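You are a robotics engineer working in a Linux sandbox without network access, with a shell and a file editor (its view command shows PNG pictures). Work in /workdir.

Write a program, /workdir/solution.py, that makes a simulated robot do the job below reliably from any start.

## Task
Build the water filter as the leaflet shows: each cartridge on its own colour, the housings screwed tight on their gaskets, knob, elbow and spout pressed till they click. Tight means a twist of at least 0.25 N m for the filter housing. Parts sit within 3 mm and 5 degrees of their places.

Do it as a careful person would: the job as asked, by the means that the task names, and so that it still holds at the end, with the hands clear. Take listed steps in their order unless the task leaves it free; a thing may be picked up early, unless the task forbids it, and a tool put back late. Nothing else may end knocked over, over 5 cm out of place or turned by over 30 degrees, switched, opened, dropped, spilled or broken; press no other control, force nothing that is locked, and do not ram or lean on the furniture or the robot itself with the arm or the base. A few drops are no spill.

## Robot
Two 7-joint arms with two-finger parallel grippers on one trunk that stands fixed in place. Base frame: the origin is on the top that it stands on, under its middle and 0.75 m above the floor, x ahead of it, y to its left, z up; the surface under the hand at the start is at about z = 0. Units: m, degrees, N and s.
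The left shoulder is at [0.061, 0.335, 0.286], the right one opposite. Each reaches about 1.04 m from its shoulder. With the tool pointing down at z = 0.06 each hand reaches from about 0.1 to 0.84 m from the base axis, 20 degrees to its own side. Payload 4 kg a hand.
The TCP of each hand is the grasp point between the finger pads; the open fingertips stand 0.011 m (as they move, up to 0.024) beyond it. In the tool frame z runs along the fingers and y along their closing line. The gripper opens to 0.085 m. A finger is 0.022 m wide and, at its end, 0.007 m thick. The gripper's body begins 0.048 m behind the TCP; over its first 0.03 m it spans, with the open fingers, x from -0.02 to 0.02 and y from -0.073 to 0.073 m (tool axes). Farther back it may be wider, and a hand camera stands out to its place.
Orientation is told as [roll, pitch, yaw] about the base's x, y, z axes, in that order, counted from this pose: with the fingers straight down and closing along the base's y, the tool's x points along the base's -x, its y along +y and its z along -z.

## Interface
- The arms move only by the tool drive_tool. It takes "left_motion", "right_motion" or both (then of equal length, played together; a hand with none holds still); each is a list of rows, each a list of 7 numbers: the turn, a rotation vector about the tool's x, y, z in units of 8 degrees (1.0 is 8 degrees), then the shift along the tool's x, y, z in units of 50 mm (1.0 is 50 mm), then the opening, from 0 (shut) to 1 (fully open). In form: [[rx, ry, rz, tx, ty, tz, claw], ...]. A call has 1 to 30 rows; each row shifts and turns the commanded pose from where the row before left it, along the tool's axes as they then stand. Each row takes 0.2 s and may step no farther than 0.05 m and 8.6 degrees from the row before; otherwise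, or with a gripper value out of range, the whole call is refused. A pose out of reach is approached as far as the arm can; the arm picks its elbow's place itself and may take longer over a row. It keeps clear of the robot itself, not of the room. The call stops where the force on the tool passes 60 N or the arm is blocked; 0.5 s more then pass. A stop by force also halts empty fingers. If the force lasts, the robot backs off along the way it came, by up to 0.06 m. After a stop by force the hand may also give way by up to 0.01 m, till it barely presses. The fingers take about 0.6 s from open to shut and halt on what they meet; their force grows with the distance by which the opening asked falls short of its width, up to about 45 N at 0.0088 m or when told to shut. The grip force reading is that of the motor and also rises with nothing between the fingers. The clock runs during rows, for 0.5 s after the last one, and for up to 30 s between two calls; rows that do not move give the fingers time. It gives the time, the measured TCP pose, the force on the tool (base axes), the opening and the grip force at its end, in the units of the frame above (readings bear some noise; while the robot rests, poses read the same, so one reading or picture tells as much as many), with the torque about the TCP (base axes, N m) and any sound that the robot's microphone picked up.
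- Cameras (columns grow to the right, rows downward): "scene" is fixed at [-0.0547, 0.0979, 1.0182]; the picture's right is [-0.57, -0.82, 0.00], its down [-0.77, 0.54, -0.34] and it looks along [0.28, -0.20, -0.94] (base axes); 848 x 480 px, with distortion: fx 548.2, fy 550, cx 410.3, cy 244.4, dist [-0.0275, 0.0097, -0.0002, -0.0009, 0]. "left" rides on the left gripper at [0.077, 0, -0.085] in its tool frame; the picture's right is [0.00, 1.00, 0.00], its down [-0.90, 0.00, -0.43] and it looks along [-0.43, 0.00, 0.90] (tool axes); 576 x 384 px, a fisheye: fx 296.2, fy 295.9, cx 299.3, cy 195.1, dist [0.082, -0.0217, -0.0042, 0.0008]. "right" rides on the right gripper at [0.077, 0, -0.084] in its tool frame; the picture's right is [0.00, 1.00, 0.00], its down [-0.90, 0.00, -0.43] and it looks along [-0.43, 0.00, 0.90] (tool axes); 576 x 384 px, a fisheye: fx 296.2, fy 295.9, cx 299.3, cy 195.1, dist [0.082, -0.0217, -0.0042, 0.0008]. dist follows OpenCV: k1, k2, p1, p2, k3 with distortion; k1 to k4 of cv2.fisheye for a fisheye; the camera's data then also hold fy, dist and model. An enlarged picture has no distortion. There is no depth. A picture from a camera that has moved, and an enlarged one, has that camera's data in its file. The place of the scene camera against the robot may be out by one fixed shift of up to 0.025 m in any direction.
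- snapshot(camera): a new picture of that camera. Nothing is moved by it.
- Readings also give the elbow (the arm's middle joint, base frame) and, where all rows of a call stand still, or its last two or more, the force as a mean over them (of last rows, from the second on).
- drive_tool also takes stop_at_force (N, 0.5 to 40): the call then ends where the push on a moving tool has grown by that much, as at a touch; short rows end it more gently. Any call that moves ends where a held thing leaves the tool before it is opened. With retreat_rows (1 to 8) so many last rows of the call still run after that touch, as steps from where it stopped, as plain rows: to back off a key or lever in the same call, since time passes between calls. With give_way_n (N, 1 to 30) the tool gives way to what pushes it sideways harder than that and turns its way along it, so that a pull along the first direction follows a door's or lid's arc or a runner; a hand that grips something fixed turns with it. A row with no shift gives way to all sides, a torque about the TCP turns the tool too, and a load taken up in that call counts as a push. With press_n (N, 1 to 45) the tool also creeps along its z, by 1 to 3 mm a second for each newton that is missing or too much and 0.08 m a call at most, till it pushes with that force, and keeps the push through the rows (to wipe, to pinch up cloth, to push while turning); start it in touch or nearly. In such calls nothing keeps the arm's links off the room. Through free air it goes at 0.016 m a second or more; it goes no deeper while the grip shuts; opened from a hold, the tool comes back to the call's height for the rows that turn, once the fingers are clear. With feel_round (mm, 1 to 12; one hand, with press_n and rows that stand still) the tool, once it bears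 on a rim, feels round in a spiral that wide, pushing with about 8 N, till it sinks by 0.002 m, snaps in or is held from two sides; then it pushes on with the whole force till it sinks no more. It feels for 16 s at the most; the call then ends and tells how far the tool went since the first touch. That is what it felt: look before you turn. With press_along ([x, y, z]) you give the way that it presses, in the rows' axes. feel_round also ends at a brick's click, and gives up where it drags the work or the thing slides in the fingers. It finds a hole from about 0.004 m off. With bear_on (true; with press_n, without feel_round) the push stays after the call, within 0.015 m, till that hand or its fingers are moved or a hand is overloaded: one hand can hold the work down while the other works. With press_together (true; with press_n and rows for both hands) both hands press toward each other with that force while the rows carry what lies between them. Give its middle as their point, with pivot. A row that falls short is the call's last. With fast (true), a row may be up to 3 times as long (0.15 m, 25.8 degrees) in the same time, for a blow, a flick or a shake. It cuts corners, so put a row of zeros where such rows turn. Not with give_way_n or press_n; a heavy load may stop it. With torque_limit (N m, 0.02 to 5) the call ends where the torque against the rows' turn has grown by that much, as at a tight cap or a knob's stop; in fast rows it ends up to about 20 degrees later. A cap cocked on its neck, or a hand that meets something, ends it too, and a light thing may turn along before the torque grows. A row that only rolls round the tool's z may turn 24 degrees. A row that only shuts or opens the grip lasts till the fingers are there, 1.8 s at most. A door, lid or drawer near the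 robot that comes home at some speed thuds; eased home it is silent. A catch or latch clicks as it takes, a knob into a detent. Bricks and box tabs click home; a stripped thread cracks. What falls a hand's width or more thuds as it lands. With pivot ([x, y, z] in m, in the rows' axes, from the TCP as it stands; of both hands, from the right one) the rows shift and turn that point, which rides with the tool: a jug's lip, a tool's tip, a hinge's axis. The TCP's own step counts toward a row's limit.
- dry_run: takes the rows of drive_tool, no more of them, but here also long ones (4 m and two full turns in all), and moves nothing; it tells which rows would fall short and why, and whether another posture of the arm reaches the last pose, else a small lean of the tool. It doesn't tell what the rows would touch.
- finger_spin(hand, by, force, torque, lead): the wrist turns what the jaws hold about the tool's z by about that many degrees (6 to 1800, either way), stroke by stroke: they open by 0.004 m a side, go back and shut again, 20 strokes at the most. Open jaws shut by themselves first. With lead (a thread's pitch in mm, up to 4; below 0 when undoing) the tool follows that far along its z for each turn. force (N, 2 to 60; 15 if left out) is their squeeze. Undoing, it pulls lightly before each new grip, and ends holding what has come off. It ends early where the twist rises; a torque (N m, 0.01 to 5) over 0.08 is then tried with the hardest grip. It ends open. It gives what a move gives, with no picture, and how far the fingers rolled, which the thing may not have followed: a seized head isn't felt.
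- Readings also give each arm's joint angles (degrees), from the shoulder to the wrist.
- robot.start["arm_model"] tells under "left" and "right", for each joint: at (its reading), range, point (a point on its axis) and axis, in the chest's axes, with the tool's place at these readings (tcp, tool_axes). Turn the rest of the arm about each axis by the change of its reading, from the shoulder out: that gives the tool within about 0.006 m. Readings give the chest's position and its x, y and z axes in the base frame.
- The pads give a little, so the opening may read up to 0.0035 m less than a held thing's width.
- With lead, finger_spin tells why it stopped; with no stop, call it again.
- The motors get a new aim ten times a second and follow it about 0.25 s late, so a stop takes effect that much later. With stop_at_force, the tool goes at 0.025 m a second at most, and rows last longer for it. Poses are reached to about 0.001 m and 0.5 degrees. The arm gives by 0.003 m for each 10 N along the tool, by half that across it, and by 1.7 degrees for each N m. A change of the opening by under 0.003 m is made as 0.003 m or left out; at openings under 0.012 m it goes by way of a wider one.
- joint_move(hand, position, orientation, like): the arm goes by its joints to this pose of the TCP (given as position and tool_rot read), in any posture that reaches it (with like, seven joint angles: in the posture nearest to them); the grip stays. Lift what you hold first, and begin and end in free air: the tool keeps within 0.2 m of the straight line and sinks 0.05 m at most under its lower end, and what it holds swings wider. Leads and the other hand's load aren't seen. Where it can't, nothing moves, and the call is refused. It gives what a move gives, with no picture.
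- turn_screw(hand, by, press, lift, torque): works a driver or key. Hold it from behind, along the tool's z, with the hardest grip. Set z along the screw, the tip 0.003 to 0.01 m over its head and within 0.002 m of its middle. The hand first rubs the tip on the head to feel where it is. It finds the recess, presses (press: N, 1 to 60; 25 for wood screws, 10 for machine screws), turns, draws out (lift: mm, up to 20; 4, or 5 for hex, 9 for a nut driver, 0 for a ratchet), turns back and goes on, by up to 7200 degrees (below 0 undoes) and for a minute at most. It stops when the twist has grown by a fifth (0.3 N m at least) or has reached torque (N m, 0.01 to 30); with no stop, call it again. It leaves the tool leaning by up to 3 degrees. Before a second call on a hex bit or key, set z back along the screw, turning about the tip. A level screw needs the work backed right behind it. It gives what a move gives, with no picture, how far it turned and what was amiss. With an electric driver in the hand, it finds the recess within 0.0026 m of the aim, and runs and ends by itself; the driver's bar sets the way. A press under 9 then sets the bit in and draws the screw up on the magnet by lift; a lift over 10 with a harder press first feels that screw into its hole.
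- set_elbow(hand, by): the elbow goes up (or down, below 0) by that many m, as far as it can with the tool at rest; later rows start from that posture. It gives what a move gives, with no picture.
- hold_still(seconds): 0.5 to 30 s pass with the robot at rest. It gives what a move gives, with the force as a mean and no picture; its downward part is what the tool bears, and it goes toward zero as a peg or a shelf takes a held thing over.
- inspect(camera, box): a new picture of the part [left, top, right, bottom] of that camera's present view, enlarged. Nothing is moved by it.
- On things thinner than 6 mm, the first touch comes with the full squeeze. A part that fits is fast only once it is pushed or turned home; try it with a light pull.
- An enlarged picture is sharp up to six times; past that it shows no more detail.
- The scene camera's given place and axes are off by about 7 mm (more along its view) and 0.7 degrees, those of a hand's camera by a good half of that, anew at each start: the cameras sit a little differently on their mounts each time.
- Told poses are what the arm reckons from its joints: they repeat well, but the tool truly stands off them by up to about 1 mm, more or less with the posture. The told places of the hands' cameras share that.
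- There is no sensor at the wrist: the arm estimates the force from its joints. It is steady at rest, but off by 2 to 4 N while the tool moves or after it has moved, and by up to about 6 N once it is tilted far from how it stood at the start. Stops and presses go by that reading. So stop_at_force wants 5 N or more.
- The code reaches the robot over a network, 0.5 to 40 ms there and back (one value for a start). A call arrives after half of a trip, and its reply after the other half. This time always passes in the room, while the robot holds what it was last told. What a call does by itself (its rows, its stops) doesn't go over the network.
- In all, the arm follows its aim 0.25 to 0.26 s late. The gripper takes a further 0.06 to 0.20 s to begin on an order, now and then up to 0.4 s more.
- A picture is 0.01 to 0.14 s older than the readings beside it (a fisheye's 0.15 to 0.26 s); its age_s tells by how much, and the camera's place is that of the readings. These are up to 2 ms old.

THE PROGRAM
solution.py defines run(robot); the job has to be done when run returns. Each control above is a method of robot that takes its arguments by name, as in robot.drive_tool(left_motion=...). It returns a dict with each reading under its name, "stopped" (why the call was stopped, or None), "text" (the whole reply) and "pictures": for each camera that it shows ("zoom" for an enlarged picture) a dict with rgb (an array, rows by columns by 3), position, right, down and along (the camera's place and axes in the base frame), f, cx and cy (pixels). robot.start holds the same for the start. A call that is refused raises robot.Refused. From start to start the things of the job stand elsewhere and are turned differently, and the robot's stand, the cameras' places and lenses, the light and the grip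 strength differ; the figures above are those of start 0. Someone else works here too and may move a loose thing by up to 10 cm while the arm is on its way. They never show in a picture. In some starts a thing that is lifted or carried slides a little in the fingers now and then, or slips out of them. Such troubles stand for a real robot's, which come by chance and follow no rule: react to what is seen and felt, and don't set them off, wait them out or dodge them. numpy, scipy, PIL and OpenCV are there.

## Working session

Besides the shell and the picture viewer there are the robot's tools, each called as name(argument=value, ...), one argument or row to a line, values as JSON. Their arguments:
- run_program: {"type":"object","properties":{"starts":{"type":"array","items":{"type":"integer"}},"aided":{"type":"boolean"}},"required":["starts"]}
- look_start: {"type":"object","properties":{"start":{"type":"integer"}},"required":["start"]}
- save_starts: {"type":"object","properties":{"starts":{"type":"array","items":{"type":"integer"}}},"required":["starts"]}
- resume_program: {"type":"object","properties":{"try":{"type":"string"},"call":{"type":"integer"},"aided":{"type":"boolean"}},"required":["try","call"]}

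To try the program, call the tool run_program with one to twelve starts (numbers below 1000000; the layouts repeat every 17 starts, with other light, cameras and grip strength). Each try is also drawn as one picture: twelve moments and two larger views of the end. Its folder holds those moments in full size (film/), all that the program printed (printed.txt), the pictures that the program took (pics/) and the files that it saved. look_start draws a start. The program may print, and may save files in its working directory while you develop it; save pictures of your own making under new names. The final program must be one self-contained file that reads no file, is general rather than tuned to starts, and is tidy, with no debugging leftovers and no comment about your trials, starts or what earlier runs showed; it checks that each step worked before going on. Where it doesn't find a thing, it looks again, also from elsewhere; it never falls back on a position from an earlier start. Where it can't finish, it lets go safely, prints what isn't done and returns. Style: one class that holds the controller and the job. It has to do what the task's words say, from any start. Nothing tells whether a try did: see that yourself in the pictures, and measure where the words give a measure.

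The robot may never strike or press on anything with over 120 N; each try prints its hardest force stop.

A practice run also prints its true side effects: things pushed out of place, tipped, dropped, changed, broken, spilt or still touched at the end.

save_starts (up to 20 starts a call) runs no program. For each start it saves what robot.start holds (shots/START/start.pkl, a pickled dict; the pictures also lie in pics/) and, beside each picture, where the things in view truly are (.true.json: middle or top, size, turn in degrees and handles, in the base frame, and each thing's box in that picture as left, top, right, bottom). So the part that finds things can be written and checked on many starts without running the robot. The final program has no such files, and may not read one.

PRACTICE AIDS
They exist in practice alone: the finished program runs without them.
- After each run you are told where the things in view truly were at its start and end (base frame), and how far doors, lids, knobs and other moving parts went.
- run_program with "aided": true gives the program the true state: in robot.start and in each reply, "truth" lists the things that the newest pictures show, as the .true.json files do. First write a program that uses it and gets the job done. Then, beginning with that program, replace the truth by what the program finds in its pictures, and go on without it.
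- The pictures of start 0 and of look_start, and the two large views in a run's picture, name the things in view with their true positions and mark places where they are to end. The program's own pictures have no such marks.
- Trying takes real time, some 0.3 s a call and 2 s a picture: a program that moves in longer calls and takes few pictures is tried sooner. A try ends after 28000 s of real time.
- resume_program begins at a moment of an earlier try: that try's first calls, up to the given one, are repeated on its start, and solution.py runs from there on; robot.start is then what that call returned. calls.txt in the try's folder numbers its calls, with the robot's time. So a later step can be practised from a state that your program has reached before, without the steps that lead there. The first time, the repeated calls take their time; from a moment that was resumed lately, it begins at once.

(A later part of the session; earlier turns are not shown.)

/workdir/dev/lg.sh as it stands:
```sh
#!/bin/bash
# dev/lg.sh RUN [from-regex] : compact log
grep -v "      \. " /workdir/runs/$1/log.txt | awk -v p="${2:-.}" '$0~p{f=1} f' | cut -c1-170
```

```bash
cd /workdir; cat src/c_parts.py src/d_space.py
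```

```text
# ---------------------------------------------------------------- the parts and the gripper
# A part's frame has its origin under its foot and z along its axis. Nose and nozzle point along y.

NECKS = [shift(x, -0.028) for x in (-0.088, 0.0, 0.088)]
INLET, STEM, OUTLET = shift(-0.110, 0.042), shift(0.044, 0.042), shift(0.110, 0.042)
TRAY_FLOOR, DECK, RIM = 0.004, 0.030, 0.046
THREAD_START, PITCH = 0.042, 0.003
STROKE, TIGHT = 120, 0.45  # degrees and N m, for screwing
FULL_OPENING, FINGER_ROOM = 0.085, 0.014
CAMERA = (0.077, 0, -0.085)  # in the tool frame


def lattice(low, high, step=0.003):
    axes = [np.linspace(a, b, 1 + int(np.ceil(abs(b - a) / step))) for a, b in zip(low, high)]
    return np.stack(np.meshgrid(*axes), -1).reshape(-1, 3)


def rod(radius, low, high, step=0.003):
    points = lattice((-radius, -radius, low), (radius, radius, high), step)
    points[:, :2] *= radius / np.maximum(norm(points[:, :2], axis=1, keepdims=True), radius)
    return points


def gripper_pieces(opening):
    """The hand as convex clouds of points, in the tool frame: four for each finger, then its body."""
    inner, tip = opening / 2, fingertip(opening)
    swing = np.degrees(np.arctan2(inner - 0.0049, tip + 0.0325))
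    knuckle = apply(shift(y=0.0306, z=-0.083) @ turn(X, 41.2 - swing), (0, 0.0315, -0.0041))
    link = np.linspace(knuckle, (0, inner + 0.0257, tip - 0.051), 6)[:, None]
    finger = [lattice((-0.011, inner, tip - 0.005), (0.011, inner + 0.007, tip), 0.008),
              lattice((-0.011, inner, tip - 0.038), (0.011, inner + 0.013, tip - 0.005), 0.012),
              lattice((-0.018, inner + 0.006, tip - 0.055), (0.018, inner + 0.026, tip - 0.042), 0.014),
              (link + lattice((-0.014, -0.007, 0), (0.014, 0.007, 0.005), 0.014)).reshape(-1, 3)]
    body = [lattice((-0.021, -0.045, -0.095), (0.021, 0.045, -0.049), 0.012),
            lattice((0.035, -0.018, -0.125), (0.103, 0.018, -0.08), 0.015),
            lattice((0.04, -0.05, -0.19), (0.095, 0.05, -0.135), 0.03),
            rod(0.04, -0.15, -0.08, 0.018), rod(0.05, -0.33, -0.15, 0.03)]
    return finger + [piece * [1, -1, 1] for piece in finger] + body


def grasps(width, lows, pitches, spins, offset=0.0, dip=None):
    """Styles of grasp, each a row of tool poses in a part's frame. The pads end at the height low.

    A round part may be put down in another spin than it was taken in; for others each spin is a style of its own.
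    A dip makes them grasps for a fallen part: the pads then reach only so far past its axis.
    """
    styles = []
    for low, pitch, row in product(lows, pitches, [spins] if spins is ROUND else spins[:, None]):
        sin, cos = abs(np.sin(np.radians(pitch))), np.cos(np.radians(pitch))
        back = np.sign(pitch) * (0.008 * sin + 0.011 * abs(cos) - dip) if dip else 0
        poses = (shift(y=offset, z=low + 0.008 * cos + 0.011 * sin) @ turn(Z, row) @ shift(x=back) @ turn(Y, pitch)
                 @ DOWN @ shift(z=0.008 - fingertip(width)))
        styles.append(Record(width=width, poses=poses, drawback=0.5 if dip else 0))
    return styles


def finger_wires():
    """The edges of the fully open finger pads that a hand's own camera sees."""
    lines = [((0.011, 0.049, -0.025), (0.011, 0.049, 0.006)), ((0.011, 0.0439, -0.025), (0.011, 0.0439, 0.006)),
             ((-0.011, 0.0425, -0.02), (-0.011, 0.0425, 0.006)), ((-0.006, 0.0425, 0.0111), (0.006, 0.0425, 0.0111)),
             ((0.011, 0.0444, -0.0264), (0.011, 0.0485, -0.0264)), ((0.0098, 0.044, 0.00926), (0.0098, 0.048, 0.00926))]
    pad = np.vstack([edge(a, b, X, X, 12) for a, b in lines])
    return [placed(np.diag([1, -1, 1, 1]), pad), pad]


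def base_wires():
    necks = [placed(neck, ring(0.045, 0.0186, out=-1), ring(0.0462, 0.0233, count=12), ring(0.0488, 0.0051, count=8))
             for neck in NECKS]
    slab = [rectangle(0.136, 0.061, z, up, 20, 0.004) for z, up in ((0.026, 1), (0.007, -1))]
    return np.vstack([*necks, *slab, placed(INLET, ring(0.046, 0.0119, count=16)),
                      placed(STEM, ring(0.043, 0.0103, count=8)),
                      placed(OUTLET, ring(0.0485, 0.013, count=8), ring(0.0467, 0.0073, count=8))])


def elbow_wires():
    corner = edge((0.0066, 0.0066, 0.0202), (0.0066, 0.0066, 0.0364), X, Y, 6, 0.002)
    nose = placed(shift(z=0.0291) @ turn(X, -90), tube((0, 0, 0.010), (0, 0, 0.021), 0.0073, 6),
                  ring(0.0214, 0.0073, count=16), ring(0.0253, 0.0052, count=12))
    return np.vstack([nose, *(placed(turn(Z, 90 * k), corner) for k in range(4)),
                      rectangle(0.0066, 0.0066, 0.0364, 1, 6, 0.002), rectangle(0.0066, 0.0066, 0.0202, -1, 6, 0.002)])


def gooseneck_wires():
    bends = apply(shift(y=0.025, z=0.1105) @ turn(X, np.arange(0, -181, -30)), (0, -0.025, 0))
    return np.vstack([tube(a, b, 0.004, 3) for a, b in zip(bends, [*bends[1:], (0, 0.05, 0.099)])])


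def spout_wires():
    return np.vstack([ring(0.0195, 0.0092, up=-1, count=16), tube((0, 0, 0.021), (0, 0, 0.047), 0.0091, 7),
                      ring(0.0496, 0.0091, up=0, count=20), ring(0.052, 0.008, out=0, count=16),
                      tube((0, 0, 0.054), (0, 0, 0.1105), 0.004, 12), gooseneck_wires()])


def housing_wires():
    return np.vstack([ring(0, 0.029, up=-1), ring(0, 0.0245, -1, 0), ring(0.016, 0.029, up=0, count=12),
                      ring(0.016, 0.0264, up=0, count=12), tube((0, 0, 0.018), (0, 0, 0.072), 0.028, 10),
                      ring(0.0927, 0.0282, up=0), ring(0.097, 0.0282), ring(0.1, 0.0252, out=0)])


def lying(height, *turns):
    return [shift(z=height) @ turn(axis, angle) for axis, angle in turns]


def part(name, wires, pieces, rests, styles=(), crown=None, **traits):
    """A kind of part. Its crown, if it has one, had better not hide its foot from the camera of the hand that holds it.

    The first usual of its rests are how it is laid out; if it is propped, the first one needs a holder or rack.
    It is searched for on a grid of this step, is taken for found above the score sure, and upright it may stray
    by play in height and tilt. The open fingers leave room and come and go lengthwise by standoff; the shut ones
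    are asked to squeeze. Hover, mouth and home are heights of its foot over its seat: where it is lined up, where
    it enters and where it ends. One that snaps is highest at y = peak.
    """
    points = np.vstack(pieces)
    in_hand = [apply(inv(style.poses[0]), points) for style in styles]
    styles = [style for style, held in zip(styles, in_hand) if held[abs(held[:, 0]) < 0.024, 2].min() > -0.045]
    poses, widths, drawbacks = (np.array([getattr(style, key) for style in styles], float)
                                for key in ("poses", "width", "drawback"))
    if crown is not None:
        drawbacks += [9 * (norm(np.cross(crown, eye / norm(eye)), axis=1).min() < 0.003)
                      for eye in apply(poses[:, 0], CAMERA)]
    defaults = dict(count=1, round=True, stem=[], contrasts=[], usual=1, propped=False, step=0.004,
                    play=(0.002, 0.5, 0.5), room=FINGER_ROOM, standoff=0, squeeze=0, hover=0.08, mouth=RIM, home=DECK,
                    snaps=False, peak=0)
    return Record(name=name, wires=wires, pieces=pieces, rests=rests, grasps=poses, widths=widths, drawbacks=drawbacks,
                  top=points[:, 2].max(), radius=norm(points - (points.min(0) + points.max(0)) / 2, axis=1).max(),
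                  **{**defaults, **traits})


ROUND, ACROSS, ALONG = np.arange(0, 360, 10), np.array([90, 270]), np.array([0, 180])
SLANTS = np.array([pitch for pitch in range(-144, 145, 6) if abs(pitch) > 20])
UPRIGHT = shift()
LIGHT, DARK, RED, BLUE = (0.3, 0.4, 0.3), (-0.3, -0.4, -0.3), (1, -1, 0), (-1, 0, 1)
FINGERS = finger_wires()
BASE = part(
    "base", base_wires(), rests=[UPRIGHT], round=False, step=0.008, sure=0.4, play=(0.001, 0.15, 0.15),
    contrasts=[contrast(DARK, 0.4, *((placed(neck, ring(0.04, 0.009, count=2)), placed(neck, ring(DECK, 0.04, count=2)))
                                     for neck in NECKS)),
               contrast(BLUE, 0.3, [placed(INLET, ring(RIM, r, count=4)) for r in (0.0095, 0.022)])],
    pieces=[lattice((-0.14, -0.065, 0), (0.14, 0.065, DECK)), apply(STEM, rod(0.0105, DECK, 0.056)),
            *(apply(neck, rod(0.024, DECK, 0.05)) for neck in NECKS),
            *(apply(neck @ turn(Z, way), lattice((0.01, -0.006, 0.042), (0.0225, 0.006, RIM), 0.02))
              for neck in NECKS for way in range(0, 360, 30)),
            *(apply(port, rod(0.0135, DECK, 0.05)) for port in (INLET, OUTLET))])
ELBOW = part(
    "elbow", elbow_wires(), stem=[tube((0, 0, 0.003), (0, 0, 0.011), 0.0057, 5), ring(0.0024, 0.0057, -1, count=20)],
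    rests=[UPRIGHT, *lying(0.009, (Y, 90), (Y, -90), (X, 90)), *lying(0.038, (Y, 180))], round=False, sure=0.33,
    contrasts=[contrast(BLUE, 0.3, [tube((0, -0.005, 0.029), (0, 0.019, 0.029), r, 2) for r in (0.003, 0.018)])],
    pieces=[rod(0.006, 0, 0.018), lattice((-0.009, -0.009, 0.018), (0.009, 0.026, 0.038))],
    styles=[*grasps(0.018, [0.021], np.arange(-54, 55, 3), ACROSS),
            *grasps(0.0346, [0.021], np.arange(-54, 55, 3), ALONG, offset=0.0083),
            *grasps(0.018, [0.019], SLANTS, ACROSS, dip=0.007),
            *grasps(0.0346, [0.018], SLANTS, ALONG, offset=0.0083, dip=0.008)],
    crown=rod(0.009, 0.038, 0.038), propped=True, play=(0.0002, 0.5, 0.5), hover=0.075, snaps=True)
KNOB = part(
    "knob", np.vstack([ring(0.0205, 0.0119, rounding=0.001), ring(0, 0.013, up=-1),
                       tube((0, 0, 0.002), (0, 0, 0.018), 0.013, 5)]),
    rests=[UPRIGHT, *lying(0.013, (Y, 90))], sure=0.4,
    contrasts=[contrast(DARK, 0.3, [ring(0.011, r, 0, 0, 6) for r in (0.007, 0.024)])],
    pieces=[rod(0.013, 0, 0.022)],
    styles=[*grasps(0.026, [0.008], np.arange(-54, 55, 6), ROUND), *grasps(0.026, [0.001], SLANTS, ROUND, dip=0.007)],
    hover=0.085, mouth=0.056, home=0.042, snaps=True)
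GASKET = part(
    "gasket", np.vstack([ring(0.0015 + up * 0.0013, 0.0264 + out * 0.0019, up, out, 36, 0.0002)
                         for up in (1, -1) for out in (1, -1)]),
    count=3, rests=[shift(z=0.008), UPRIGHT], propped=True, sure=0.3, play=(0.002, 5, 5),
    contrasts=[contrast(RED, 0.25, [ring(0.002, r, 0, 0, 8) for r in (0.0264, 0.035)])],
    pieces=[rod(0.0285, 0, 0.003)], room=0.0065, squeeze=0.0035,
    styles=[Record(width=0.0065, poses=turn(Z, ROUND) @ shift(y=0.0252, z=0.0246) @ DOWN, drawback=0)])
CARTRIDGE = part(
    "cartridge", np.vstack([ring(0.085, 0.0181), ring(0.085, 0.0066, out=0, count=12), ring(0.077, 0.0181, up=0),
                            ring(0, 0.0181, up=-1), ring(0.0075, 0.0181, up=0, count=12),
                            tube((0, 0, 0.008), (0, 0, 0.077), 0.0178)]),
    count=3, rests=[UPRIGHT, *lying(0.0175, (Y, 90))], sure=0.45,
    pieces=[rod(0.0175, 0, 0.05), rod(0.0175, 0.05, 0.085)],
    styles=[*grasps(0.035, [0.052], np.arange(-56, 57, 8), ROUND), *grasps(0.035, [0.048], SLANTS, ROUND, dip=0.005)],
    mouth=0.049)
HOUSING = part(
    "housing", housing_wires(), count=3, rests=[UPRIGHT, *lying(0.028, (Y, 90))], usual=2, step=0.005, sure=0.3,
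    contrasts=[contrast(LIGHT, 0.2, [ring(0.1, r, out=0, count=8) for r in (0.019, 0.036)], leans=(0, 45)),
               contrast(LIGHT, 0.2, [ring(z, 0.028, 0, count=9) for z in (0.009, 0.03)], leans=(45, 180)),
               contrast(BLUE, 0.1, [tube((0, 0, 0.015), (0, 0, 0.07), r, 3) for r in (0.017, 0.038)], leans=(45, 180))],
    pieces=[rod(0.029, 0, 0.06), rod(0.0285, 0.06, 0.1)],
    styles=[*grasps(0.0553, [0.07, 0.052, 0.03], np.arange(-136, 137, 8), ROUND)], hover=0.135, home=0.033)
SPOUT = part(
    "spout", spout_wires(), stem=[tube((0, 0, 0.002), (0, 0, 0.012), 0.0065, 4), ring(0.0008, 0.0065, -1, count=20)],
    rests=[turn(X, -3), *(shift(z=0.011) @ turn(Y, 92.4 * side) @ turn(Z, -3.3 * side) for side in (1, -1))],
    round=False, step=0.005, sure=0.28, contrasts=[edged(gooseneck_wires()[::2])],
    pieces=[rod(0.0095, 0, 0.05), rod(0.0045, 0.05, 0.11), lattice((-0.0045, -0.0045, 0.1), (0.0045, 0.0545, 0.14))],
    styles=[*grasps(0.009, [0.072], np.arange(-48, 49, 3), ACROSS, offset=0.004),
            *grasps(0.009, [0.056, 0.07], SLANTS[abs(SLANTS) > 35], ALONG, dip=0.0055)],
    crown=lattice((0, 0.01, 0.095), (0, 0.055, 0.14)), propped=True, play=(0.0005, 0.3, 0.3), standoff=0.035,
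    mouth=0.049, snaps=True, peak=0.025)
PARTS = (HOUSING, GASKET, CARTRIDGE, KNOB, ELBOW, SPOUT)
HOLDERS = {name: part("holder", np.vstack([ring(height, radius), ring(height, bore, out=0), ring(0, radius, up=-1)]),
                      pieces=[rod(radius, 0, height)], rests=[UPRIGHT], play=(0.0005, 0.3, 0.3))
           for name, height, radius, bore in (("elbow", 0.0138, 0.0096, 0.0062), ("spout", 0.0168, 0.011, 0.0072))}
COLUMN = Record(name="column", pieces=[rod(0.052, z, z + 0.04, 0.004) for z in np.arange(0, 0.35, 0.04)])


def body(kind, pose):
    return apply(pose, np.vstack(kind.pieces))


def middle(kind, pose):
    corners = np.vstack([(piece.min(0), piece.max(0)) for piece in kind.pieces])
    return apply(pose, (corners.min(0) + corners.max(0)) / 2)


def lifts(kind):
    """A part's poses in its socket, from all the way in to just outside."""
    return shift(z=np.arange(kind.home, kind.mouth + 0.004, 0.002))


def clashes(kind, pose, things):
    """Whether the part would reach well into one of the things."""
    core = apply(pose, np.vstack([(piece[::7] + piece.mean(0)) / 2 for piece in kind.pieces]))
    for thing in things:
        apart = norm(middle(thing.kind, thing.pose) - middle(kind, pose))
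        if apart < 0.25 and cKDTree(core).query(body(thing.kind, thing.pose))[0].min() < 0.003:
            if thing.kind.name != "holder" and not (kind is GASKET and thing.kind.name == "base"):
                return True
        if apart < 0.015 and thing.kind is kind:
            return True
    return False


def rest_poses(kind, rest, places, step):
    """The part in this way of resting, with its middle over each place and turned all ways."""
    centred = shift(*-middle(kind, rest)[:2]) @ rest
    size = norm(apply(centred, kind.wires[:, :3])[:, :2], axis=1).max()
    count = 1 if kind.round and lean(rest) % 180 == 0 else 8 + int(4.5 * size / step)
    turned = turn(Z, np.arange(count) * 360 / count) @ centred
    return (np.float32(shift(*places.T))[:, None] @ np.float32(turned)).reshape(-1, 4, 4)


def new_thing(kind, pose):
    """A thing on the table. Its grip is its pose in the hand that holds it, its seat its pose on the base."""
    return Record(kind=kind, pose=pose, origin=pose, hand=None, width=None, grip=None, seat=None, colour=None,
                  fast=False, goes=0)


# ---------------------------------------------------------------- the work space

CELL, GRID_CORNER, GRID_SIZE = 0.002, np.array([-0.5, -1.1]), (700, 900)
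GRID = np.indices(GRID_SIZE) * CELL + GRID_CORNER[:, None, None]
MARGINS, PENALTIES = (0, 0.003, 0.006, 0.012, 0.03), (np.inf, 25, 3, 1, 0.2)
# A route's margin, whether it is lenient, and the extra height that is worth going to do without it.
ROUTES = ((0.03, False, 0), (0.012, False, 0.09), (0.006, False, 0.5), (0.012, True, 1), (0.006, True, 1.5),
          (0.003, True, 2))
TRAY_RIM, TALL, UPPER_ARM_ROOM, LEAFLET_SLOPE, MAST = 0.012, 0.22, 0.065, 1.4, (-0.05, 0, 0)
RESTS = {"left": shift(0.46, 0.42, 0.42) @ turn(Z, 190) @ DOWN, "right": shift(0.0, -0.63, 0.38) @ turn(Z, 80) @ DOWN}
STATIONS = np.array([(0.30, -0.40, 0), (0.24, -0.58, 0), (0.28, 0.17, 0), (0.08, -0.58, 0), (0.34, -0.14, 0),
                     (0.45, -0.5, 0), (0.2, 0.0, 0), (0.36, 0.4, 0), (0.45, 0.1, 0), (0.28, -0.74, 0)])


def cells(points):
    index = np.clip((points[..., :2] - GRID_CORNER) / CELL + 0.5, 0, np.subtract(GRID_SIZE, 1)).astype(int)
    return index[..., 0], index[..., 1]


def surroundings(front, middle_y):
    """A height map of what is kept off: the camera pole, the wall, and the leaflet that leans back from x = front."""
    x, y = GRID
    heights = np.where((x > front) & (abs(y - middle_y) < 0.3), LEAFLET_SLOPE * (x - front), -1)
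    heights[(x > 0.67) | (np.hypot(x, y) < 0.075)] = 1
    return heights.astype(np.float32)


def hand_cloud(width):
    """Points all over a hand, with its fingers both on a thing of this width and off it."""
    return np.vstack(gripper_pieces(min(width + FINGER_ROOM, FULL_OPENING)) + gripper_pieces(width)[:8])


def nearer_hand(place):
    return "left" if place[1] > -0.25 else "right"
```

```bash
cd /workdir; cat dev/debug.py dev/sim.py; cat /tmp/t8.py; cat dev/r.sh
```

```text
# ======== development logging ========
import re as _re, base64 as _b64, zlib as _zl, pickle as _pk, traceback as _tb, time as _tm
np.set_printoptions(precision=4, suppress=True, linewidth=250)
_LOG = open('log.txt', 'w'); _S = Record(n=0, last='', name='', job=None, fits=[], pics=0)
def _p(*a): print('%6.1f' % _S.job.state['time_s'], *a, file=_LOG, flush=True)
def _ps(p): return '(%.1f %.1f %.1f|%.1f %.1f %.1f)' % (*p[:3, 3] * 1e3, *Rotation.from_matrix(p[:3, :3]).as_rotvec(degrees=True))
def _draw(view, model, pose, text):
    im = view.rgb[:, :, ::-1].astype(np.uint8).copy(); q = project(view, model, inv(view.camera) @ pose)
    for u in q.at[0][q.seen[0]]: cv2.circle(im, (int(u[0] * 16), int(u[1] * 16)), 16, (0, 255, 255), -1, cv2.LINE_AA, 4)
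    _S.n += 1; cv2.putText(im, '%d %s' % (_S.n, text), (5, 22), 0, .7, (255, 255, 255), 2); cv2.imwrite('fit%03d.jpg' % _S.n, im)
_bf = best_fit
def best_fit(views, model, guesses, pivot=None):
    view = views[-1]; guesses = list(guesses); s, p = out = _bf(views, model, guesses, pivot); name = _S.name; poses = guesses[0][0]
    if p is None: p = poses.reshape(-1, 4, 4)[len(poses.reshape(-1,4,4))//2]
    if len(model) < 9: return out
    _draw(view, model, p, '%s %.2f' % (name, s)); _S.prev = _S.last; _S.last = '#%d %.2f' % (_S.n, s)
    _S.fits.append(dict(n=_S.n, pic=view.pic, name=name, camera=view.camera, tool=view.tool, pose=p, score=s, veil=cv2.imencode('.png', np.uint16(np.minimum(view.veil, 6) * 1e4))[1], model=model.astype(np.float32), prior=poses.reshape(-1,4,4)[len(poses.reshape(-1,4,4))//2]))
    return out
def _wrap(name, before=None, after=None):
    f = getattr(FilterBuilder, name)
    def g(self, *a, **k):
        _S.job = self; c = before(self, *a, **k) if before else None
        r = f(self, *a, **k)
        if after: after(self, r, c, *a, **k)
        return r
    setattr(FilterBuilder, name, g)
def _call(J, r, c, control, **k):
    st = J.state; h = k.get('hand') or ('left' if 'left_motion' in k else 'right' if 'right_motion' in k else None)
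    if not h: return
    ex = [l[:260] for l in st['text'].split('\n') if not l.startswith(('left', 'right', 'time_s', 'chest', 'stops so', 'stopped in'))]
    o = {a: b for a, b in k.items() if a in ('stop_at_force', 'press_n', 'feel_round')}
    _p('      .', control[0], h[0], len(k.get(h + '_motion', [])), (np.array(st[h + '_position']) * 1e3).round(1).tolist(), 'F', st[h + '_contact_force'], 'T', st[h + '_ft_torque'][2], 'w', st[h + '_gripper_width'], 'q', [round(st[h + '_joint angles'][i]) for i in (2, 6)], *o.values(), _re.sub('the force on the tool changed by as much.*', 'touch', (st['stopped'] or '').replace('stopped in ',''))[:200], *ex)
_oc = FilterBuilder.call
def _nc(J, control, **k):
    _S.job = J; rb = J.robot
    class P:
        Refused = rb.Refused
        def __getattr__(s, n):
            def f(**kk):
                J.robot = rb; r = getattr(rb, n)(**kk); J.state.update(r); _call(J, r, None, control, **k); return r
            return f
    J.robot = P()
    try: return _oc(J, control, **k)
    finally: J.robot = rb
FilterBuilder.call = _nc
def _look(J, r, c, *a, **k): _S.pics += 1; r.pic = _S.pics
_wrap('look', after=_look)
def _nm(t): _S.name = t.kind.name; return t
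_wrap('follow', lambda J, t, *a: _nm(t).pose, lambda J, r, c, t, *a: _p('   follow', t.kind.name, _S.last, r, 'd', _ps(frame(middle(t.kind, t.pose) - middle(t.kind, c), t.pose[:3, :3] @ c[:3, :3].T))))
_wrap('follow_load', lambda J, v: _nm(J.load).grip, lambda J, r, c, v: _p('   load', _S.last, r, 'd', _ps(frame(J.load.grip[:3, 3] - c[:3, 3], J.load.grip[:3, :3] @ c[:3, :3].T))))
_wrap('examine', lambda J, t, *a: _nm(t), after=lambda J, r, c, t, h, seat, *a: _p('   examine', _S.last, _ps(J.offset(t, seat)), 'lean %.1f' % lean(J.offset(t, seat)), t.fast))
_wrap('settle', after=lambda J, r, c, h, g, w=.0007: w < .001 and _p('      . settled', _ps(inv(g) @ J.tool(h))))
_wrap('note', after=lambda J, t, c, k, p, v: _p('  found', k.name, middle(k, p), 'lean %d' % lean(p), '%.2f' % likeness([J.veiled(v, t)], k, p), t.colour if k is CARTRIDGE else '', 'pic', v.pic))
_wrap('locate', lambda J, t, v: _nm(t).pose, lambda J, r, c, t, v: _p('   locate', _S.last, any(t is o for o in J.things), middle(t.kind, t.pose), 'lean %.0f' % lean(t.pose), 'd', _ps(frame(middle(t.kind, t.pose) - middle(t.kind, c), t.pose[:3, :3] @ c[:3, :3].T))))
_wrap('forget', lambda J, t: _p('   forget', t.kind.name, middle(t.kind, t.pose)))
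_wrap('bare_spots', after=lambda J, r, c: _p('   bare spots', np.round(r, 2).tolist()))
_wrap('calibrate', lambda J, h: J.mounts[h], lambda J, r, c, h: _p('calibrated', h, _ps(inv(c) @ J.mounts[h]), 'base', _ps(J.base.pose), np.round(np.float64(J.neck_colours), 2).tolist()))
_wrap('choose', after=lambda J, r, *a: _p('  plan', r.thing.kind.name, r.hand, 'cost %.1f tilt %d w %.3f' % (r.cost, 180 - lean(r.thing.pose @ r.grasp), r.width), middle(r.thing.kind, r.thing.pose), 'lean %d' % lean(r.thing.pose), '' if r.stop is None else 'via ' + _ps(r.stop)))
_wrap('install', lambda J, k, s: _p('INSTALL', k.name))
for _n in ('draw_out', 'insert', 'screw', 'push_home', 'strip_down', 'find_base', 'set_down'): _wrap(_n, lambda J, *a, _n=_n, **k: _p('  ' + _n))
_wrap('press', after=lambda J, r, *a: _p('   press', r))
_print = print
def print(*a, **k):
    _print(*a, **k)
    if 'file' not in k: _p('!!', *a)
_KINDS = {**{k.name: k for k in PARTS}, 'holder': HOLDERS['spout'], 'holder2': HOLDERS['elbow']}
class _Pick(_pk.Pickler):
    def persistent_id(s, o): return next((n for n, k in [*_KINDS.items(), *enumerate([*NECKS, INLET, STEM, OUTLET])] if k is o), None) if isinstance(o, (Record, np.ndarray)) else None
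    def reducer_override(s, o): return NotImplemented
class _Unp(_pk.Unpickler):
    def persistent_load(s, n): return _KINDS[n] if isinstance(n, str) else [*NECKS, INLET, STEM, OUTLET][n]
def _dump(J, *a):
    import io
    d = {k: v for k, v in vars(J).items() if k not in ('robot', 'troubles', 'install', 'attempt', 'prepare')}
    d['state'] = {k: v for k, v in J.state.items() if k != 'pictures'}; d['lenses'] = {h: {**l, 'rgb': np.zeros(l['rgb'].shape[:2], bool)} for h, l in J.lenses.items()}
    con = [(t, t.kind) for t in J.things if t is J.base]
    for t, k in con: t.kind = Record(**{**vars(k), 'contrasts': len(k.contrasts)})
    b = io.BytesIO(); _Pick(b).dump(d)
    for t, k in con: t.kind = k
    _S.states[J.state['time_s']] = _zl.compress(b.getvalue())
_S.states = {}; _wrap('attempt', _dump)
def _drop(J):
    t = J.load; _S.drop = None; _p('** DROP', t.kind.name, middle(t.kind, t.pose)); J.set_fingers(t.hand, t.width + max(t.kind.room, .012))
    J.forget(t); J.release(); raise RuntimeError('dropped')
def _picked(J, r, c, plan):
    t = plan.thing; _S.drop = None
    if SKEW and not t.kind.round: t.grip = t.grip @ turn(Z, SKEW)
    if not getattr(t, 'dropped', 0) and _S.dropped.count(len(J.steps)) < 1 and _S.rng.random() < DROP.get(t.kind.name, 0):
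        _S.drop = _S.rng.choice(['mid', 'mid', 'mid', 'mid', 'hover', 'low']); _S.dropped.append(len(J.steps))
_S.drop = None; _S.dropped = []; _wrap('pick', after=_picked)
_sw = FilterBuilder.swing
def _swing(J, hand, a, b):
    if _S.drop == 'mid' and J.load and J.load.hand == hand:
        _S.drop = None; _sw(J, hand, a, a + (b - a) * _S.rng.uniform(.03, 1)); _drop(J)
    _sw(J, hand, a, b)
FilterBuilder.swing = _swing
_wrap('lower', lambda J, *a: J.load and _S.drop == 'hover' and _drop(J), lambda J, *a: J.load and _S.drop == 'low' and _drop(J))
def run(robot):
    if STATE:
        import io
        J = _S.job = FilterBuilder.__new__(FilterBuilder); vars(J).update(_Unp(io.BytesIO(_zl.decompress(_b64.b64decode(STATE)))).load())
        J.robot, J.troubles = robot, (RuntimeError, robot.Refused); J.prepare = lambda h: None; J.base.kind.contrasts = BASE.contrasts[:J.base.kind.contrasts]
        _p('resumed', robot.start.get('time_s')); J.steps = J.steps[:NSTEPS]; n0 = len(J.steps); globals()['leaflet_steps'] = lambda b: J.steps
        if TROUBLED: J.attempt = lambda k, s, t: FilterBuilder.attempt(J, k, s, t or (len(J.steps) == n0))
    else: J = _S.job = FilterBuilder(robot)
    _S.rng = np.random.default_rng(int(abs(sum(J.state['left_joint angles']) + 7 * sum(J.state['right_position'])) * 1e4) + SEED)
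    inst = J.install
    def install(k, s):
        if ONLY and k.name not in ONLY: return
        try: inst(k, s)
        except RuntimeError as e:
            if not DROP: raise
            print('FAILED', e); J.withdraw()
            for q in PARTS: q.count -= J.missing(q)
    J.install = install
    try: J.build()
    except Exception: _p(_tb.format_exc()); _print('crashed')
    _p('END cpu %d' % _tm.process_time())
    _pk.dump(_S.fits, open('fits.pkl', 'wb')); _pk.dump(_S.states, open('states.pkl', 'wb'))
import time
KN={k.name:k for k in PARTS}; KN2={**KN,'holder':HOLDERS['spout'],'holder2':HOLDERS['elbow']}
class Mock:
    class Refused(Exception): pass
    def __init__(s,n): s.start=pickle.load(open(f'/workdir/shots/{n}/start.pkl','rb')); s.log=[]
    def put(s,hand,pose,q):
        J=s.J; return {hand+'_position':pose[:3,3].tolist(),hand+'_tool_rot':Rotation.from_matrix((pose@DOWN)[:3,:3]).as_euler('xyz',degrees=True).tolist(),hand+'_joint angles':list(q),'stopped':None,'text':''}
    def joint_move(s,hand,position,orientation,like):
        s.log.append((hand,np.array(s.J.state[hand+'_joint angles']),np.array(like)))
        return s.put(hand,arm_forward(s.J.arms[hand],like)[2],like)
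    def drive_tool(s,left_motion=None,right_motion=None,**o):
        hand='left' if left_motion else 'right'; p=s.J.tool(hand); q=np.array(s.J.state[hand+'_joint angles']); arm=s.J.arms[hand]
        for r in left_motion or right_motion:
            p=p@shift(*np.array(r[3:6])*.05)@frame((0,0,0),Rotation.from_rotvec(np.array(r[:3])*8,degrees=True).as_matrix())
        sw=np.arange(-60,61,5); Q,room=arm_inverse(arm,np.array([p]*len(sw)),sw); q=Q[norm(Q-q,axis=1).argmin()]
        return s.put(hand,p,q)
def world(s,rng):
    m=Mock(s); J=m.J=FilterBuilder(m); T=truth(s); b=[o for o in T if o['name'].endswith('base')][0]
    J.base=new_thing(BASE,shift(*b['centre'][:2])@turn(Z,b['yaw'])); J.things.append(J.base)
    J.ground=surroundings(body(BASE,J.base.pose)[:,0].max()+.012,J.base.pose[1,3])
    for o in sorted(T,key=lambda o:o.get('tilt',0)):
        k=KN.get(o['name'].split()[-1])
        if not k: continue
        P=shift(*o['centre'])@turn(Z,o['yaw'])@shift(*-middle(k,UPRIGHT))
        if o['tilt']>45:
            tr=cKDTree(np.vstack([body(t.kind,t.pose) for t in J.things]))
            for i in range(100):
                P=shift(*o['centre'])@turn(Z,rng.uniform(0,360))@turn(Y,90)@shift(*-middle(k,UPRIGHT))
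                if tr.query(body(k,P)[::5],distance_upper_bound=.02)[0].min()>.006: break
        if o['tilt']<45: P[2,3]=o['foot_top_z'][0]
        J.things.append(new_thing(k,P)); J.things[-1].colour=np.zeros(3)
    for h in HANDS:
        q=arm_inverse(J.arms[h],RESTS[h])[0]; J.state.update(m.put(h,RESTS[h],q))
    return J
def seat_it(J,t,seat):
    t.seat=seat@shift(z=t.kind.home); t.pose=J.base.pose@t.seat
def mock_pick(J,p):
    t,h=p.thing,p.hand; pts=body(t.kind,t.pose)
    lift=shift(z=pts[:,2].max()+0.015-apply(t.pose@p.grasp,hand_cloud(p.width))[:,2].min())
    J.travel(h,lift@t.pose@p.grasp); J.drive(h,t.pose@p.grasp); J.state[h+'_gripper_width']=p.width
    t.grip=inv(p.grasp); t.hand,t.width,t.origin,J.load=h,p.width,t.pose,t; J.rise(h,.03)
import zlib,io
class _Unp(pickle.Unpickler):
    def persistent_load(s,n): return KN2[n] if isinstance(n,str) else [*NECKS,INLET,STEM,OUTLET][n]
def state(run,t):
    S=pickle.load(open(f'/workdir/runs/{run}/states.pkl','rb')); t=min(S,key=lambda u:abs(u-t))
    J=FilterBuilder.__new__(FilterBuilder); vars(J).update(_Unp(io.BytesIO(zlib.decompress(S[t]))).load())
    m=Mock(0); m.J=J; J.robot=m; J.troubles=(RuntimeError,m.Refused); J.base.kind.contrasts=BASE.contrasts[:J.base.kind.contrasts]
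    print('state at',t,sorted(S)); return J
def zoom(run,n,J,hand,opening=.085):
    f=sorted(glob.glob(f'/workdir/runs/{run}/pics/*_zoom.png'))[n-1]
    j=json.load(open(f[:-4]+'.json')); j['rgb']=cv2.imread(f)[:,:,::-1]
    st=pickle.load(open('/workdir/shots/0/start.pkl','rb')); l=J.lenses[hand]
    F=[q for q in pickle.load(open(f'/workdir/runs/{run}/fits.pkl','rb')) if q['name']!='x' and abs(np.linalg.norm(inv(q['tool'])@q['camera']-J.mounts[hand]))<1e-4][0]
    g=sorted(glob.glob(f'/workdir/runs/{run}/pics/*_zoom.png'))[F['pic']-1]; k=json.load(open(g[:-4]+'.json'))
    return f,j,F,k
import time
KN={k.name:k for k in PARTS}; KN2={**KN,'holder':HOLDERS['spout'],'holder2':HOLDERS['elbow']}
class Mock:
    class Refused(Exception): pass
    def __init__(s,n): s.start=pickle.load(open(f'/workdir/shots/{n}/start.pkl','rb')); s.log=[]
    def put(s,hand,pose,q):
        J=s.J; return {hand+'_position':pose[:3,3].tolist(),hand+'_tool_rot':Rotation.from_matrix((pose@DOWN)[:3,:3]).as_euler('xyz',degrees=True).tolist(),hand+'_joint angles':list(q),'stopped':None,'text':''}
    def joint_move(s,hand,position,orientation,like):
        s.log.append((hand,np.array(s.J.state[hand+'_joint angles']),np.array(like)))
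        return s.put(hand,arm_forward(s.J.arms[hand],like)[2],like)
    def drive_tool(s,left_motion=None,right_motion=None,**o):
        hand='left' if left_motion else 'right'; p=s.J.tool(hand); q=np.array(s.J.state[hand+'_joint angles']); arm=s.J.arms[hand]
        for r in left_motion or right_motion:
            p=p@shift(*np.array(r[3:6])*.05)@frame((0,0,0),Rotation.from_rotvec(np.array(r[:3])*8,degrees=True).as_matrix())
        sw=np.arange(-60,61,5); Q,room=arm_inverse(arm,np.array([p]*len(sw)),sw); q=Q[norm(Q-q,axis=1).argmin()]
        return s.put(hand,p,q)
def world(s,rng):
    m=Mock(s); J=m.J=FilterBuilder(m); T=truth(s); b=[o for o in T if o['name'].endswith('base')][0]
    J.base=new_thing(BASE,shift(*b['centre'][:2])@turn(Z,b['yaw'])); J.things.append(J.base)
    J.ground=surroundings(body(BASE,J.base.pose)[:,0].max()+.012,J.base.pose[1,3])
    for o in sorted(T,key=lambda o:o.get('tilt',0)):
        k=KN.get(o['name'].split()[-1])
        if not k: continue
        P=shift(*o['centre'])@turn(Z,o['yaw'])@shift(*-middle(k,UPRIGHT))
        if o['tilt']>45:
            tr=cKDTree(np.vstack([body(t.kind,t.pose) for t in J.things]))
            for i in range(100):
                P=shift(*o['centre'])@turn(Z,rng.uniform(0,360))@turn(Y,90)@shift(*-middle(k,UPRIGHT))
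                if tr.query(body(k,P)[::5],distance_upper_bound=.02)[0].min()>.006: break
        if o['tilt']<45: P[2,3]=o['foot_top_z'][0]
        J.things.append(new_thing(k,P)); J.things[-1].colour=np.zeros(3)
    for h in HANDS:
        q=arm_inverse(J.arms[h],RESTS[h])[0]; J.state.update(m.put(h,RESTS[h],q))
    return J
def seat_it(J,t,seat):
    t.seat=seat@shift(z=t.kind.home); t.pose=J.base.pose@t.seat
def mock_pick(J,p):
    t,h=p.thing,p.hand; pts=body(t.kind,t.pose)
    lift=shift(z=pts[:,2].max()+0.015-apply(t.pose@p.grasp,hand_cloud(p.width))[:,2].min())
    J.travel(h,lift@t.pose@p.grasp); J.drive(h,t.pose@p.grasp); J.state[h+'_gripper_width']=p.width
    t.grip=inv(p.grasp); t.hand,t.width,t.origin,J.load=h,p.width,t.pose,t; J.rise(h,.03)
import zlib,io
class _Unp(pickle.Unpickler):
    def persistent_load(s,n): return KN2[n] if isinstance(n,str) else [*NECKS,INLET,STEM,OUTLET][n]
def state(run,t):
    S=pickle.load(open(f'/workdir/runs/{run}/states.pkl','rb')); t=min(S,key=lambda u:abs(u-t))
    J=FilterBuilder.__new__(FilterBuilder); vars(J).update(_Unp(io.BytesIO(zlib.decompress(S[t]))).load())
    m=Mock(0); m.J=J; J.robot=m; J.troubles=(RuntimeError,m.Refused); J.base.kind.contrasts=BASE.contrasts[:J.base.kind.contrasts]
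    print('state at',t,sorted(S)); return J
def zoom(run,n,J,hand,opening=.085):
    f=sorted(glob.glob(f'/workdir/runs/{run}/pics/*_zoom.png'))[n-1]
    j=json.load(open(f[:-4]+'.json')); j['rgb']=cv2.imread(f)[:,:,::-1]
    st=pickle.load(open('/workdir/shots/0/start.pkl','rb')); l=J.lenses[hand]
    F=[q for q in pickle.load(open(f'/workdir/runs/{run}/fits.pkl','rb')) if q['name']!='x' and abs(np.linalg.norm(inv(q['tool'])@q['camera']-J.mounts[hand]))<1e-4][0]
    g=sorted(glob.glob(f'/workdir/runs/{run}/pics/*_zoom.png'))[F['pic']-1]; k=json.load(open(g[:-4]+'.json'))
    return f,j,F,k
J=state('037_start95',228)
t=J.loose(ELBOW)[0]; print(t.pose); kind=ELBOW; pose=t.pose; centre=middle(kind,pose)
beside=abs(GRID[1]-centre[1])<.13; front=(body(kind, pose) @ (1, 0, -1 / LEAFLET_SLOPE)).max() + 0.004; print(front)
J.ground[beside] = np.minimum(J.ground, surroundings(front, centre[1]))[beside]
goal=J.base.pose@INLET@shift(z=kind.home)
spots=[np.array(s) for s in [[0.16, -0.24, 0.0], [0.47, -0.5, 0.0], [0.44, -0.62, 0.0], [0.5, 0.19, 0.0], [0.26, -0.05, 0.0]]]
print(J.grasp_costs(t,t.pose).min())
for sp in ((),spots):
    p=J.plan(t,goal,sp); print(p.cost,p.hand,p.width,180-lean(t.pose@p.grasp),p.stop)
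#!/bin/bash
cd /workdir; cat src/[a-e]_*.py dev/tools.py $1 > /tmp/_t.py; shift; python3 /tmp/_t.py "$@"
```

```bash
cd /workdir; for s in 85 89 92 94; do echo == $s; dev/lg.sh 038_start$s | grep -n -A14 -m1 "DROP elbow" | head -30; dev/lg.sh 038_start$s | grep "plan\|bare" | head -8; done
```

```text
== 85
31: 159.8 ** DROP elbow [ 0.3394 -0.2605  0.111 ]
32- 161.1    forget elbow [ 0.3394 -0.2605  0.111 ]
33- 161.1 !! elbow: it slipped out of the fingers
34- 161.1   find_base
35- 172.7    follow base #10 0.64 True d (-0.4 0.1 0.0|-0.0 0.0 -0.0)
36- 186.0   found elbow [ 0.2994 -0.2492  0.0228] lean 0 0.50  pic 23
37- 215.2    locate #11 0.44 True [ 0.2926 -0.2456  0.0145] lean 30 d (-6.8 3.6 -8.3|22.0 20.7 -0.4)
38- 226.9    bare spots [[0.45, -0.54, 0.0], [0.49, -0.42, 0.0], [0.35, -0.56, 0.0], [0.47, -0.32, 0.0]]
39- 226.9   plan housing right cost 1.7 tilt 23 w 0.055 [ 0.2525 -0.2694  0.0528] lean 0 via (350.0 -560.0 0.0|0.0 0.0 0.0)
40- 262.2    follow housing #12 0.53 True d (-0.2 -0.7 0.4|0.1 -0.1 -0.0)
41- 265.8    follow housing #13 0.51 True d (0.0 -0.0 0.4|-0.1 -0.0 -0.0)
42- 271.6   set_down
43- 280.6    load #14 0.43 True d (0.3 0.1 -0.1|-0.1 0.1 0.0)
44- 290.9   find_base
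45- 300.4    follow base #15 0.66 True d (-0.1 -0.2 0.1|-0.0 0.0 0.0)
 134.8   plan elbow right cost 2.4 tilt 5 w 0.018 [ 0.3548 -0.3402  0.0228] lean 0 
 226.9    bare spots [[0.45, -0.54, 0.0], [0.49, -0.42, 0.0], [0.35, -0.56, 0.0], [0.47, -0.32, 0.0]]
 226.9   plan housing right cost 1.7 tilt 23 w 0.055 [ 0.2525 -0.2694  0.0528] lean 0 via (350.0 -560.0 0.0|0.0 0.0 0.0)
 300.4   plan elbow right cost 3.2 tilt 27 w 0.018 [ 0.2926 -0.2456  0.0145] lean 30 
 366.0    bare spots [[0.49, -0.42, 0.0], [0.45, -0.54, 0.0], [0.47, -0.32, 0.0], [0.2, -0.55, 0.0]]
 366.0   plan knob right cost 2.3 tilt 5 w 0.026 [ 0.355  -0.2661  0.0137] lean 0 via (450.0 -540.0 0.0|0.0 0.0 0.0)
 458.2    bare spots [[0.49, -0.42, 0.0], [0.47, -0.32, 0.0], [0.19, -0.55, 0.0], [0.18, 0.04, 0.0], [0.48, 0.24, 0.0], [0.28, 0.05, 0.0]]
 458.2   plan housing right cost 1.9 tilt 24 w 0.055 [ 0.2525 -0.3555  0.0529] lean 0 via (190.0 -550.0 0.0|0.0 0.0 0.0)
== 89
31: 188.0 ** DROP elbow [ 0.2955 -0.37    0.1415]
32- 189.9    forget elbow [ 0.2955 -0.3701  0.1415]
33- 189.9 !! elbow: it slipped out of the fingers
34- 189.9   find_base
35- 200.1    follow base #10 0.74 True d (0.6 0.1 -0.1|-0.0 -0.0 -0.0)
36- 212.1   found elbow [ 0.269  -0.3602  0.0132] lean 89 0.50  pic 24
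37- 234.1    locate #11 0.37 True [ 0.2685 -0.3596  0.0094] lean 92 d (-0.5 0.6 -3.8|-0.5 -2.6 2.4)
38- 249.2    bare spots [[0.45, -0.3, 0.0], [0.29, -0.52, 0.0], [0.48, -0.61, 0.0], [0.5, 0.19, 0.0], [0.43, 0.3, 0.0]]
39- 249.2   plan housing right cost 1.5 tilt 15 w 0.055 [ 0.2527 -0.4188  0.0546] lean 0 via (480.0 -610.0 0.0|0.0 0.0 0.0)
40- 288.6    follow housing #12 0.53 True d (-1.1 0.6 -1.0|0.1 -0.0 -0.0)
41- 293.1    follow housing #13 0.43 True d (-0.2 -0.3 0.0|-0.1 0.0 -0.0)
42- 297.8   set_down
43- 304.6    load #14 0.39 True d (0.2 -0.1 0.1|-0.0 0.0 0.0)
44- 315.1   find_base
45- 325.3    follow base #15 0.74 True d (0.2 -0.1 -0.1|-0.0 -0.0 -0.0)
 162.2   plan elbow right cost 2.9 tilt 14 w 0.018 [ 0.3548 -0.488   0.0229] lean 0 
 249.2    bare spots [[0.45, -0.3, 0.0], [0.29, -0.52, 0.0], [0.48, -0.61, 0.0], [0.5, 0.19, 0.0], [0.43, 0.3, 0.0]]
 249.2   plan housing right cost 1.5 tilt 15 w 0.055 [ 0.2527 -0.4188  0.0546] lean 0 via (480.0 -610.0 0.0|0.0 0.0 0.0)
 348.1    bare spots [[0.46, -0.34, 0.0], [0.28, -0.45, 0.0], [0.5, 0.19, 0.0], [0.43, 0.3, 0.0]]
 348.1   plan knob right cost 3.3 tilt 5 w 0.026 [ 0.3549 -0.4144  0.0135] lean 0 via (460.0 -340.0 0.0|0.0 0.0 0.0)
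 458.6    bare spots [[0.28, -0.45, 0.0], [0.5, 0.19, 0.0], [0.43, 0.3, 0.0], [0.19, -0.12, 0.0], [0.46, -0.26, 0.0], [0.14, -0.21, 0.0]]
 501.6    bare spots [[0.28, -0.45, 0.0], [0.47, -0.52, 0.0], [0.5, 0.19, 0.0], [0.43, 0.3, 0.0]]
 551.8    bare spots [[0.28, -0.45, 0.0], [0.5, 0.19, 0.0], [0.43, 0.3, 0.0], [0.19, -0.12, 0.0], [0.46, -0.26, 0.0], [0.14, -0.21, 0.0]]
== 92
33: 165.4 ** DROP elbow [ 0.4357 -0.0446  0.0934]
34- 169.1    forget elbow [ 0.4356 -0.0446  0.0934]
35- 169.1 !! elbow: it slipped out of the fingers
36- 169.1   find_base
37- 181.9    follow base #12 0.71 True d (0.8 -0.2 -0.0|-0.0 -0.0 -0.2)
38- 185.5   found elbow [ 0.489  -0.0361  0.0225] lean 0 0.48  pic 24
39- 204.4    forget elbow [ 0.489  -0.0361  0.0225]
40- 204.4    locate #13 0.33 False [ 0.489  -0.0361  0.0225] lean 0 d (0.0 0.0 0.0|-0.0 -0.0 -0.0)
41- 204.4   found elbow [ 0.4927 -0.0448  0.0156] lean 90 0.46  pic 24
42- 212.6    locate #14 0.47 True [ 0.4922 -0.0437  0.0091] lean 91 d (-0.5 1.1 -6.5|-0.7 -1.4 -0.8)
43- 228.4    bare spots [[0.16, -0.25, 0.0], [0.48, -0.49, 0.0], [0.44, -0.62, 0.0], [0.14, -0.62, 0.0]]
44- 228.4 !! elbow: there is no way to bring it to its seat
45- 228.4   find_base
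46- 245.6    follow base #15 0.73 True d (-0.1 0.2 -0.0|-0.0 -0.0 0.0)
47- 259.6    bare spots [[0.16, -0.25, 0.0], [0.48, -0.49, 0.0], [0.44, -0.62, 0.0], [0.14, -0.62, 0.0]]
 141.0   plan elbow right cost 1.8 tilt 17 w 0.035 [ 0.3567 -0.4351  0.0225] lean 0 
 228.4    bare spots [[0.16, -0.25, 0.0], [0.48, -0.49, 0.0], [0.44, -0.62, 0.0], [0.14, -0.62, 0.0]]
 259.6    bare spots [[0.16, -0.25, 0.0], [0.48, -0.49, 0.0], [0.44, -0.62, 0.0], [0.14, -0.62, 0.0]]
 291.6    bare spots [[0.16, -0.25, 0.0], [0.48, -0.49, 0.0], [0.44, -0.62, 0.0], [0.14, -0.62, 0.0]]
 324.3    bare spots [[0.16, -0.25, 0.0], [0.48, -0.49, 0.0], [0.44, -0.62, 0.0], [0.14, -0.62, 0.0]]
 357.5    bare spots [[0.16, -0.25, 0.0], [0.48, -0.49, 0.0], [0.44, -0.62, 0.0], [0.14, -0.62, 0.0]]
 389.9    bare spots [[0.16, -0.25, 0.0], [0.48, -0.49, 0.0], [0.44, -0.62, 0.0], [0.14, -0.62, 0.0]]
 422.6    bare spots [[0.48, -0.49, 0.0], [0.17, -0.25, 0.0], [0.44, -0.62, 0.0], [0.14, -0.62, 0.0]]
== 94
31: 161.6 ** DROP elbow [ 0.3244 -0.3481  0.1304]
32- 162.9    forget elbow [ 0.3238 -0.3489  0.1304]
33- 162.9 !! elbow: it slipped out of the fingers
34- 162.9   find_base
35- 172.9    follow base #10 0.72 True d (0.1 0.5 -0.0|0.0 0.0 0.0)
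36- 185.2   found elbow [ 0.3372 -0.37    0.0208] lean 89 0.36  pic 23
37- 205.8    forget elbow [ 0.3372 -0.37    0.0208]
38- 205.8    locate #11 0.00 False [ 0.3372 -0.37    0.0208] lean 90 d (0.0 0.0 0.0|-0.0 -0.0 -0.0)
39- 209.9   found elbow [ 0.3266 -0.3614  0.0094] lean 90 0.45  pic 26
40- 238.8    locate #12 0.66 True [ 0.3287 -0.3635  0.0125] lean 79 d (2.1 -2.1 3.1|-0.1 -20.3 5.8)
41- 243.5    bare spots [[0.46, -0.44, 0.0], [0.43, -0.57, 0.0], [0.44, -0.34, 0.0], [0.33, -0.6, 0.0]]
42- 243.5   plan knob right cost 2.7 tilt 18 w 0.026 [ 0.3045 -0.3148  0.0135] lean 0 via (430.0 -570.0 0.0|0.0 0.0 0.0)
43- 271.3    follow knob #13 0.74 True d (-0.8 0.3 0.6|-0.0 -0.0 0.0)
44- 275.3    follow knob #14 0.70 True d (0.2 -0.3 0.4|0.0 0.0 -0.0)
45- 279.0   set_down
 138.9   plan elbow right cost 1.5 tilt 29 w 0.035 [ 0.3042 -0.3891  0.0225] lean 0 
 243.5    bare spots [[0.46, -0.44, 0.0], [0.43, -0.57, 0.0], [0.44, -0.34, 0.0], [0.33, -0.6, 0.0]]
 243.5   plan knob right cost 2.7 tilt 18 w 0.026 [ 0.3045 -0.3148  0.0135] lean 0 via (430.0 -570.0 0.0|0.0 0.0 0.0)
 320.3    bare spots [[0.46, -0.45, 0.0], [0.43, -0.32, 0.0], [0.36, -0.6, 0.0], [0.14, -0.6, 0.0], [0.49, -0.61, 0.0], [0.24, -0.61, 0.0]]
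 357.6    bare spots [[0.46, -0.44, 0.0], [0.44, -0.34, 0.0], [0.36, -0.6, 0.0], [0.14, -0.6, 0.0], [0.49, -0.61, 0.0], [0.24, -0.61, 0.0]]
 396.2    bare spots [[0.46, -0.44, 0.0], [0.44, -0.34, 0.0], [0.36, -0.6, 0.0], [0.14, -0.6, 0.0], [0.49, -0.61, 0.0]]
 432.7    bare spots [[0.46, -0.44, 0.0], [0.44, -0.34, 0.0], [0.36, -0.6, 0.0], [0.14, -0.6, 0.0], [0.49, -0.61, 0.0], [0.24, -0.61, 0.0]]
 471.3    bare spots [[0.46, -0.44, 0.0], [0.43, -0.33, 0.0], [0.36, -0.6, 0.0], [0.14, -0.6, 0.0], [0.49, -0.61, 0.0], [0.24, -0.61, 0.0]]
```

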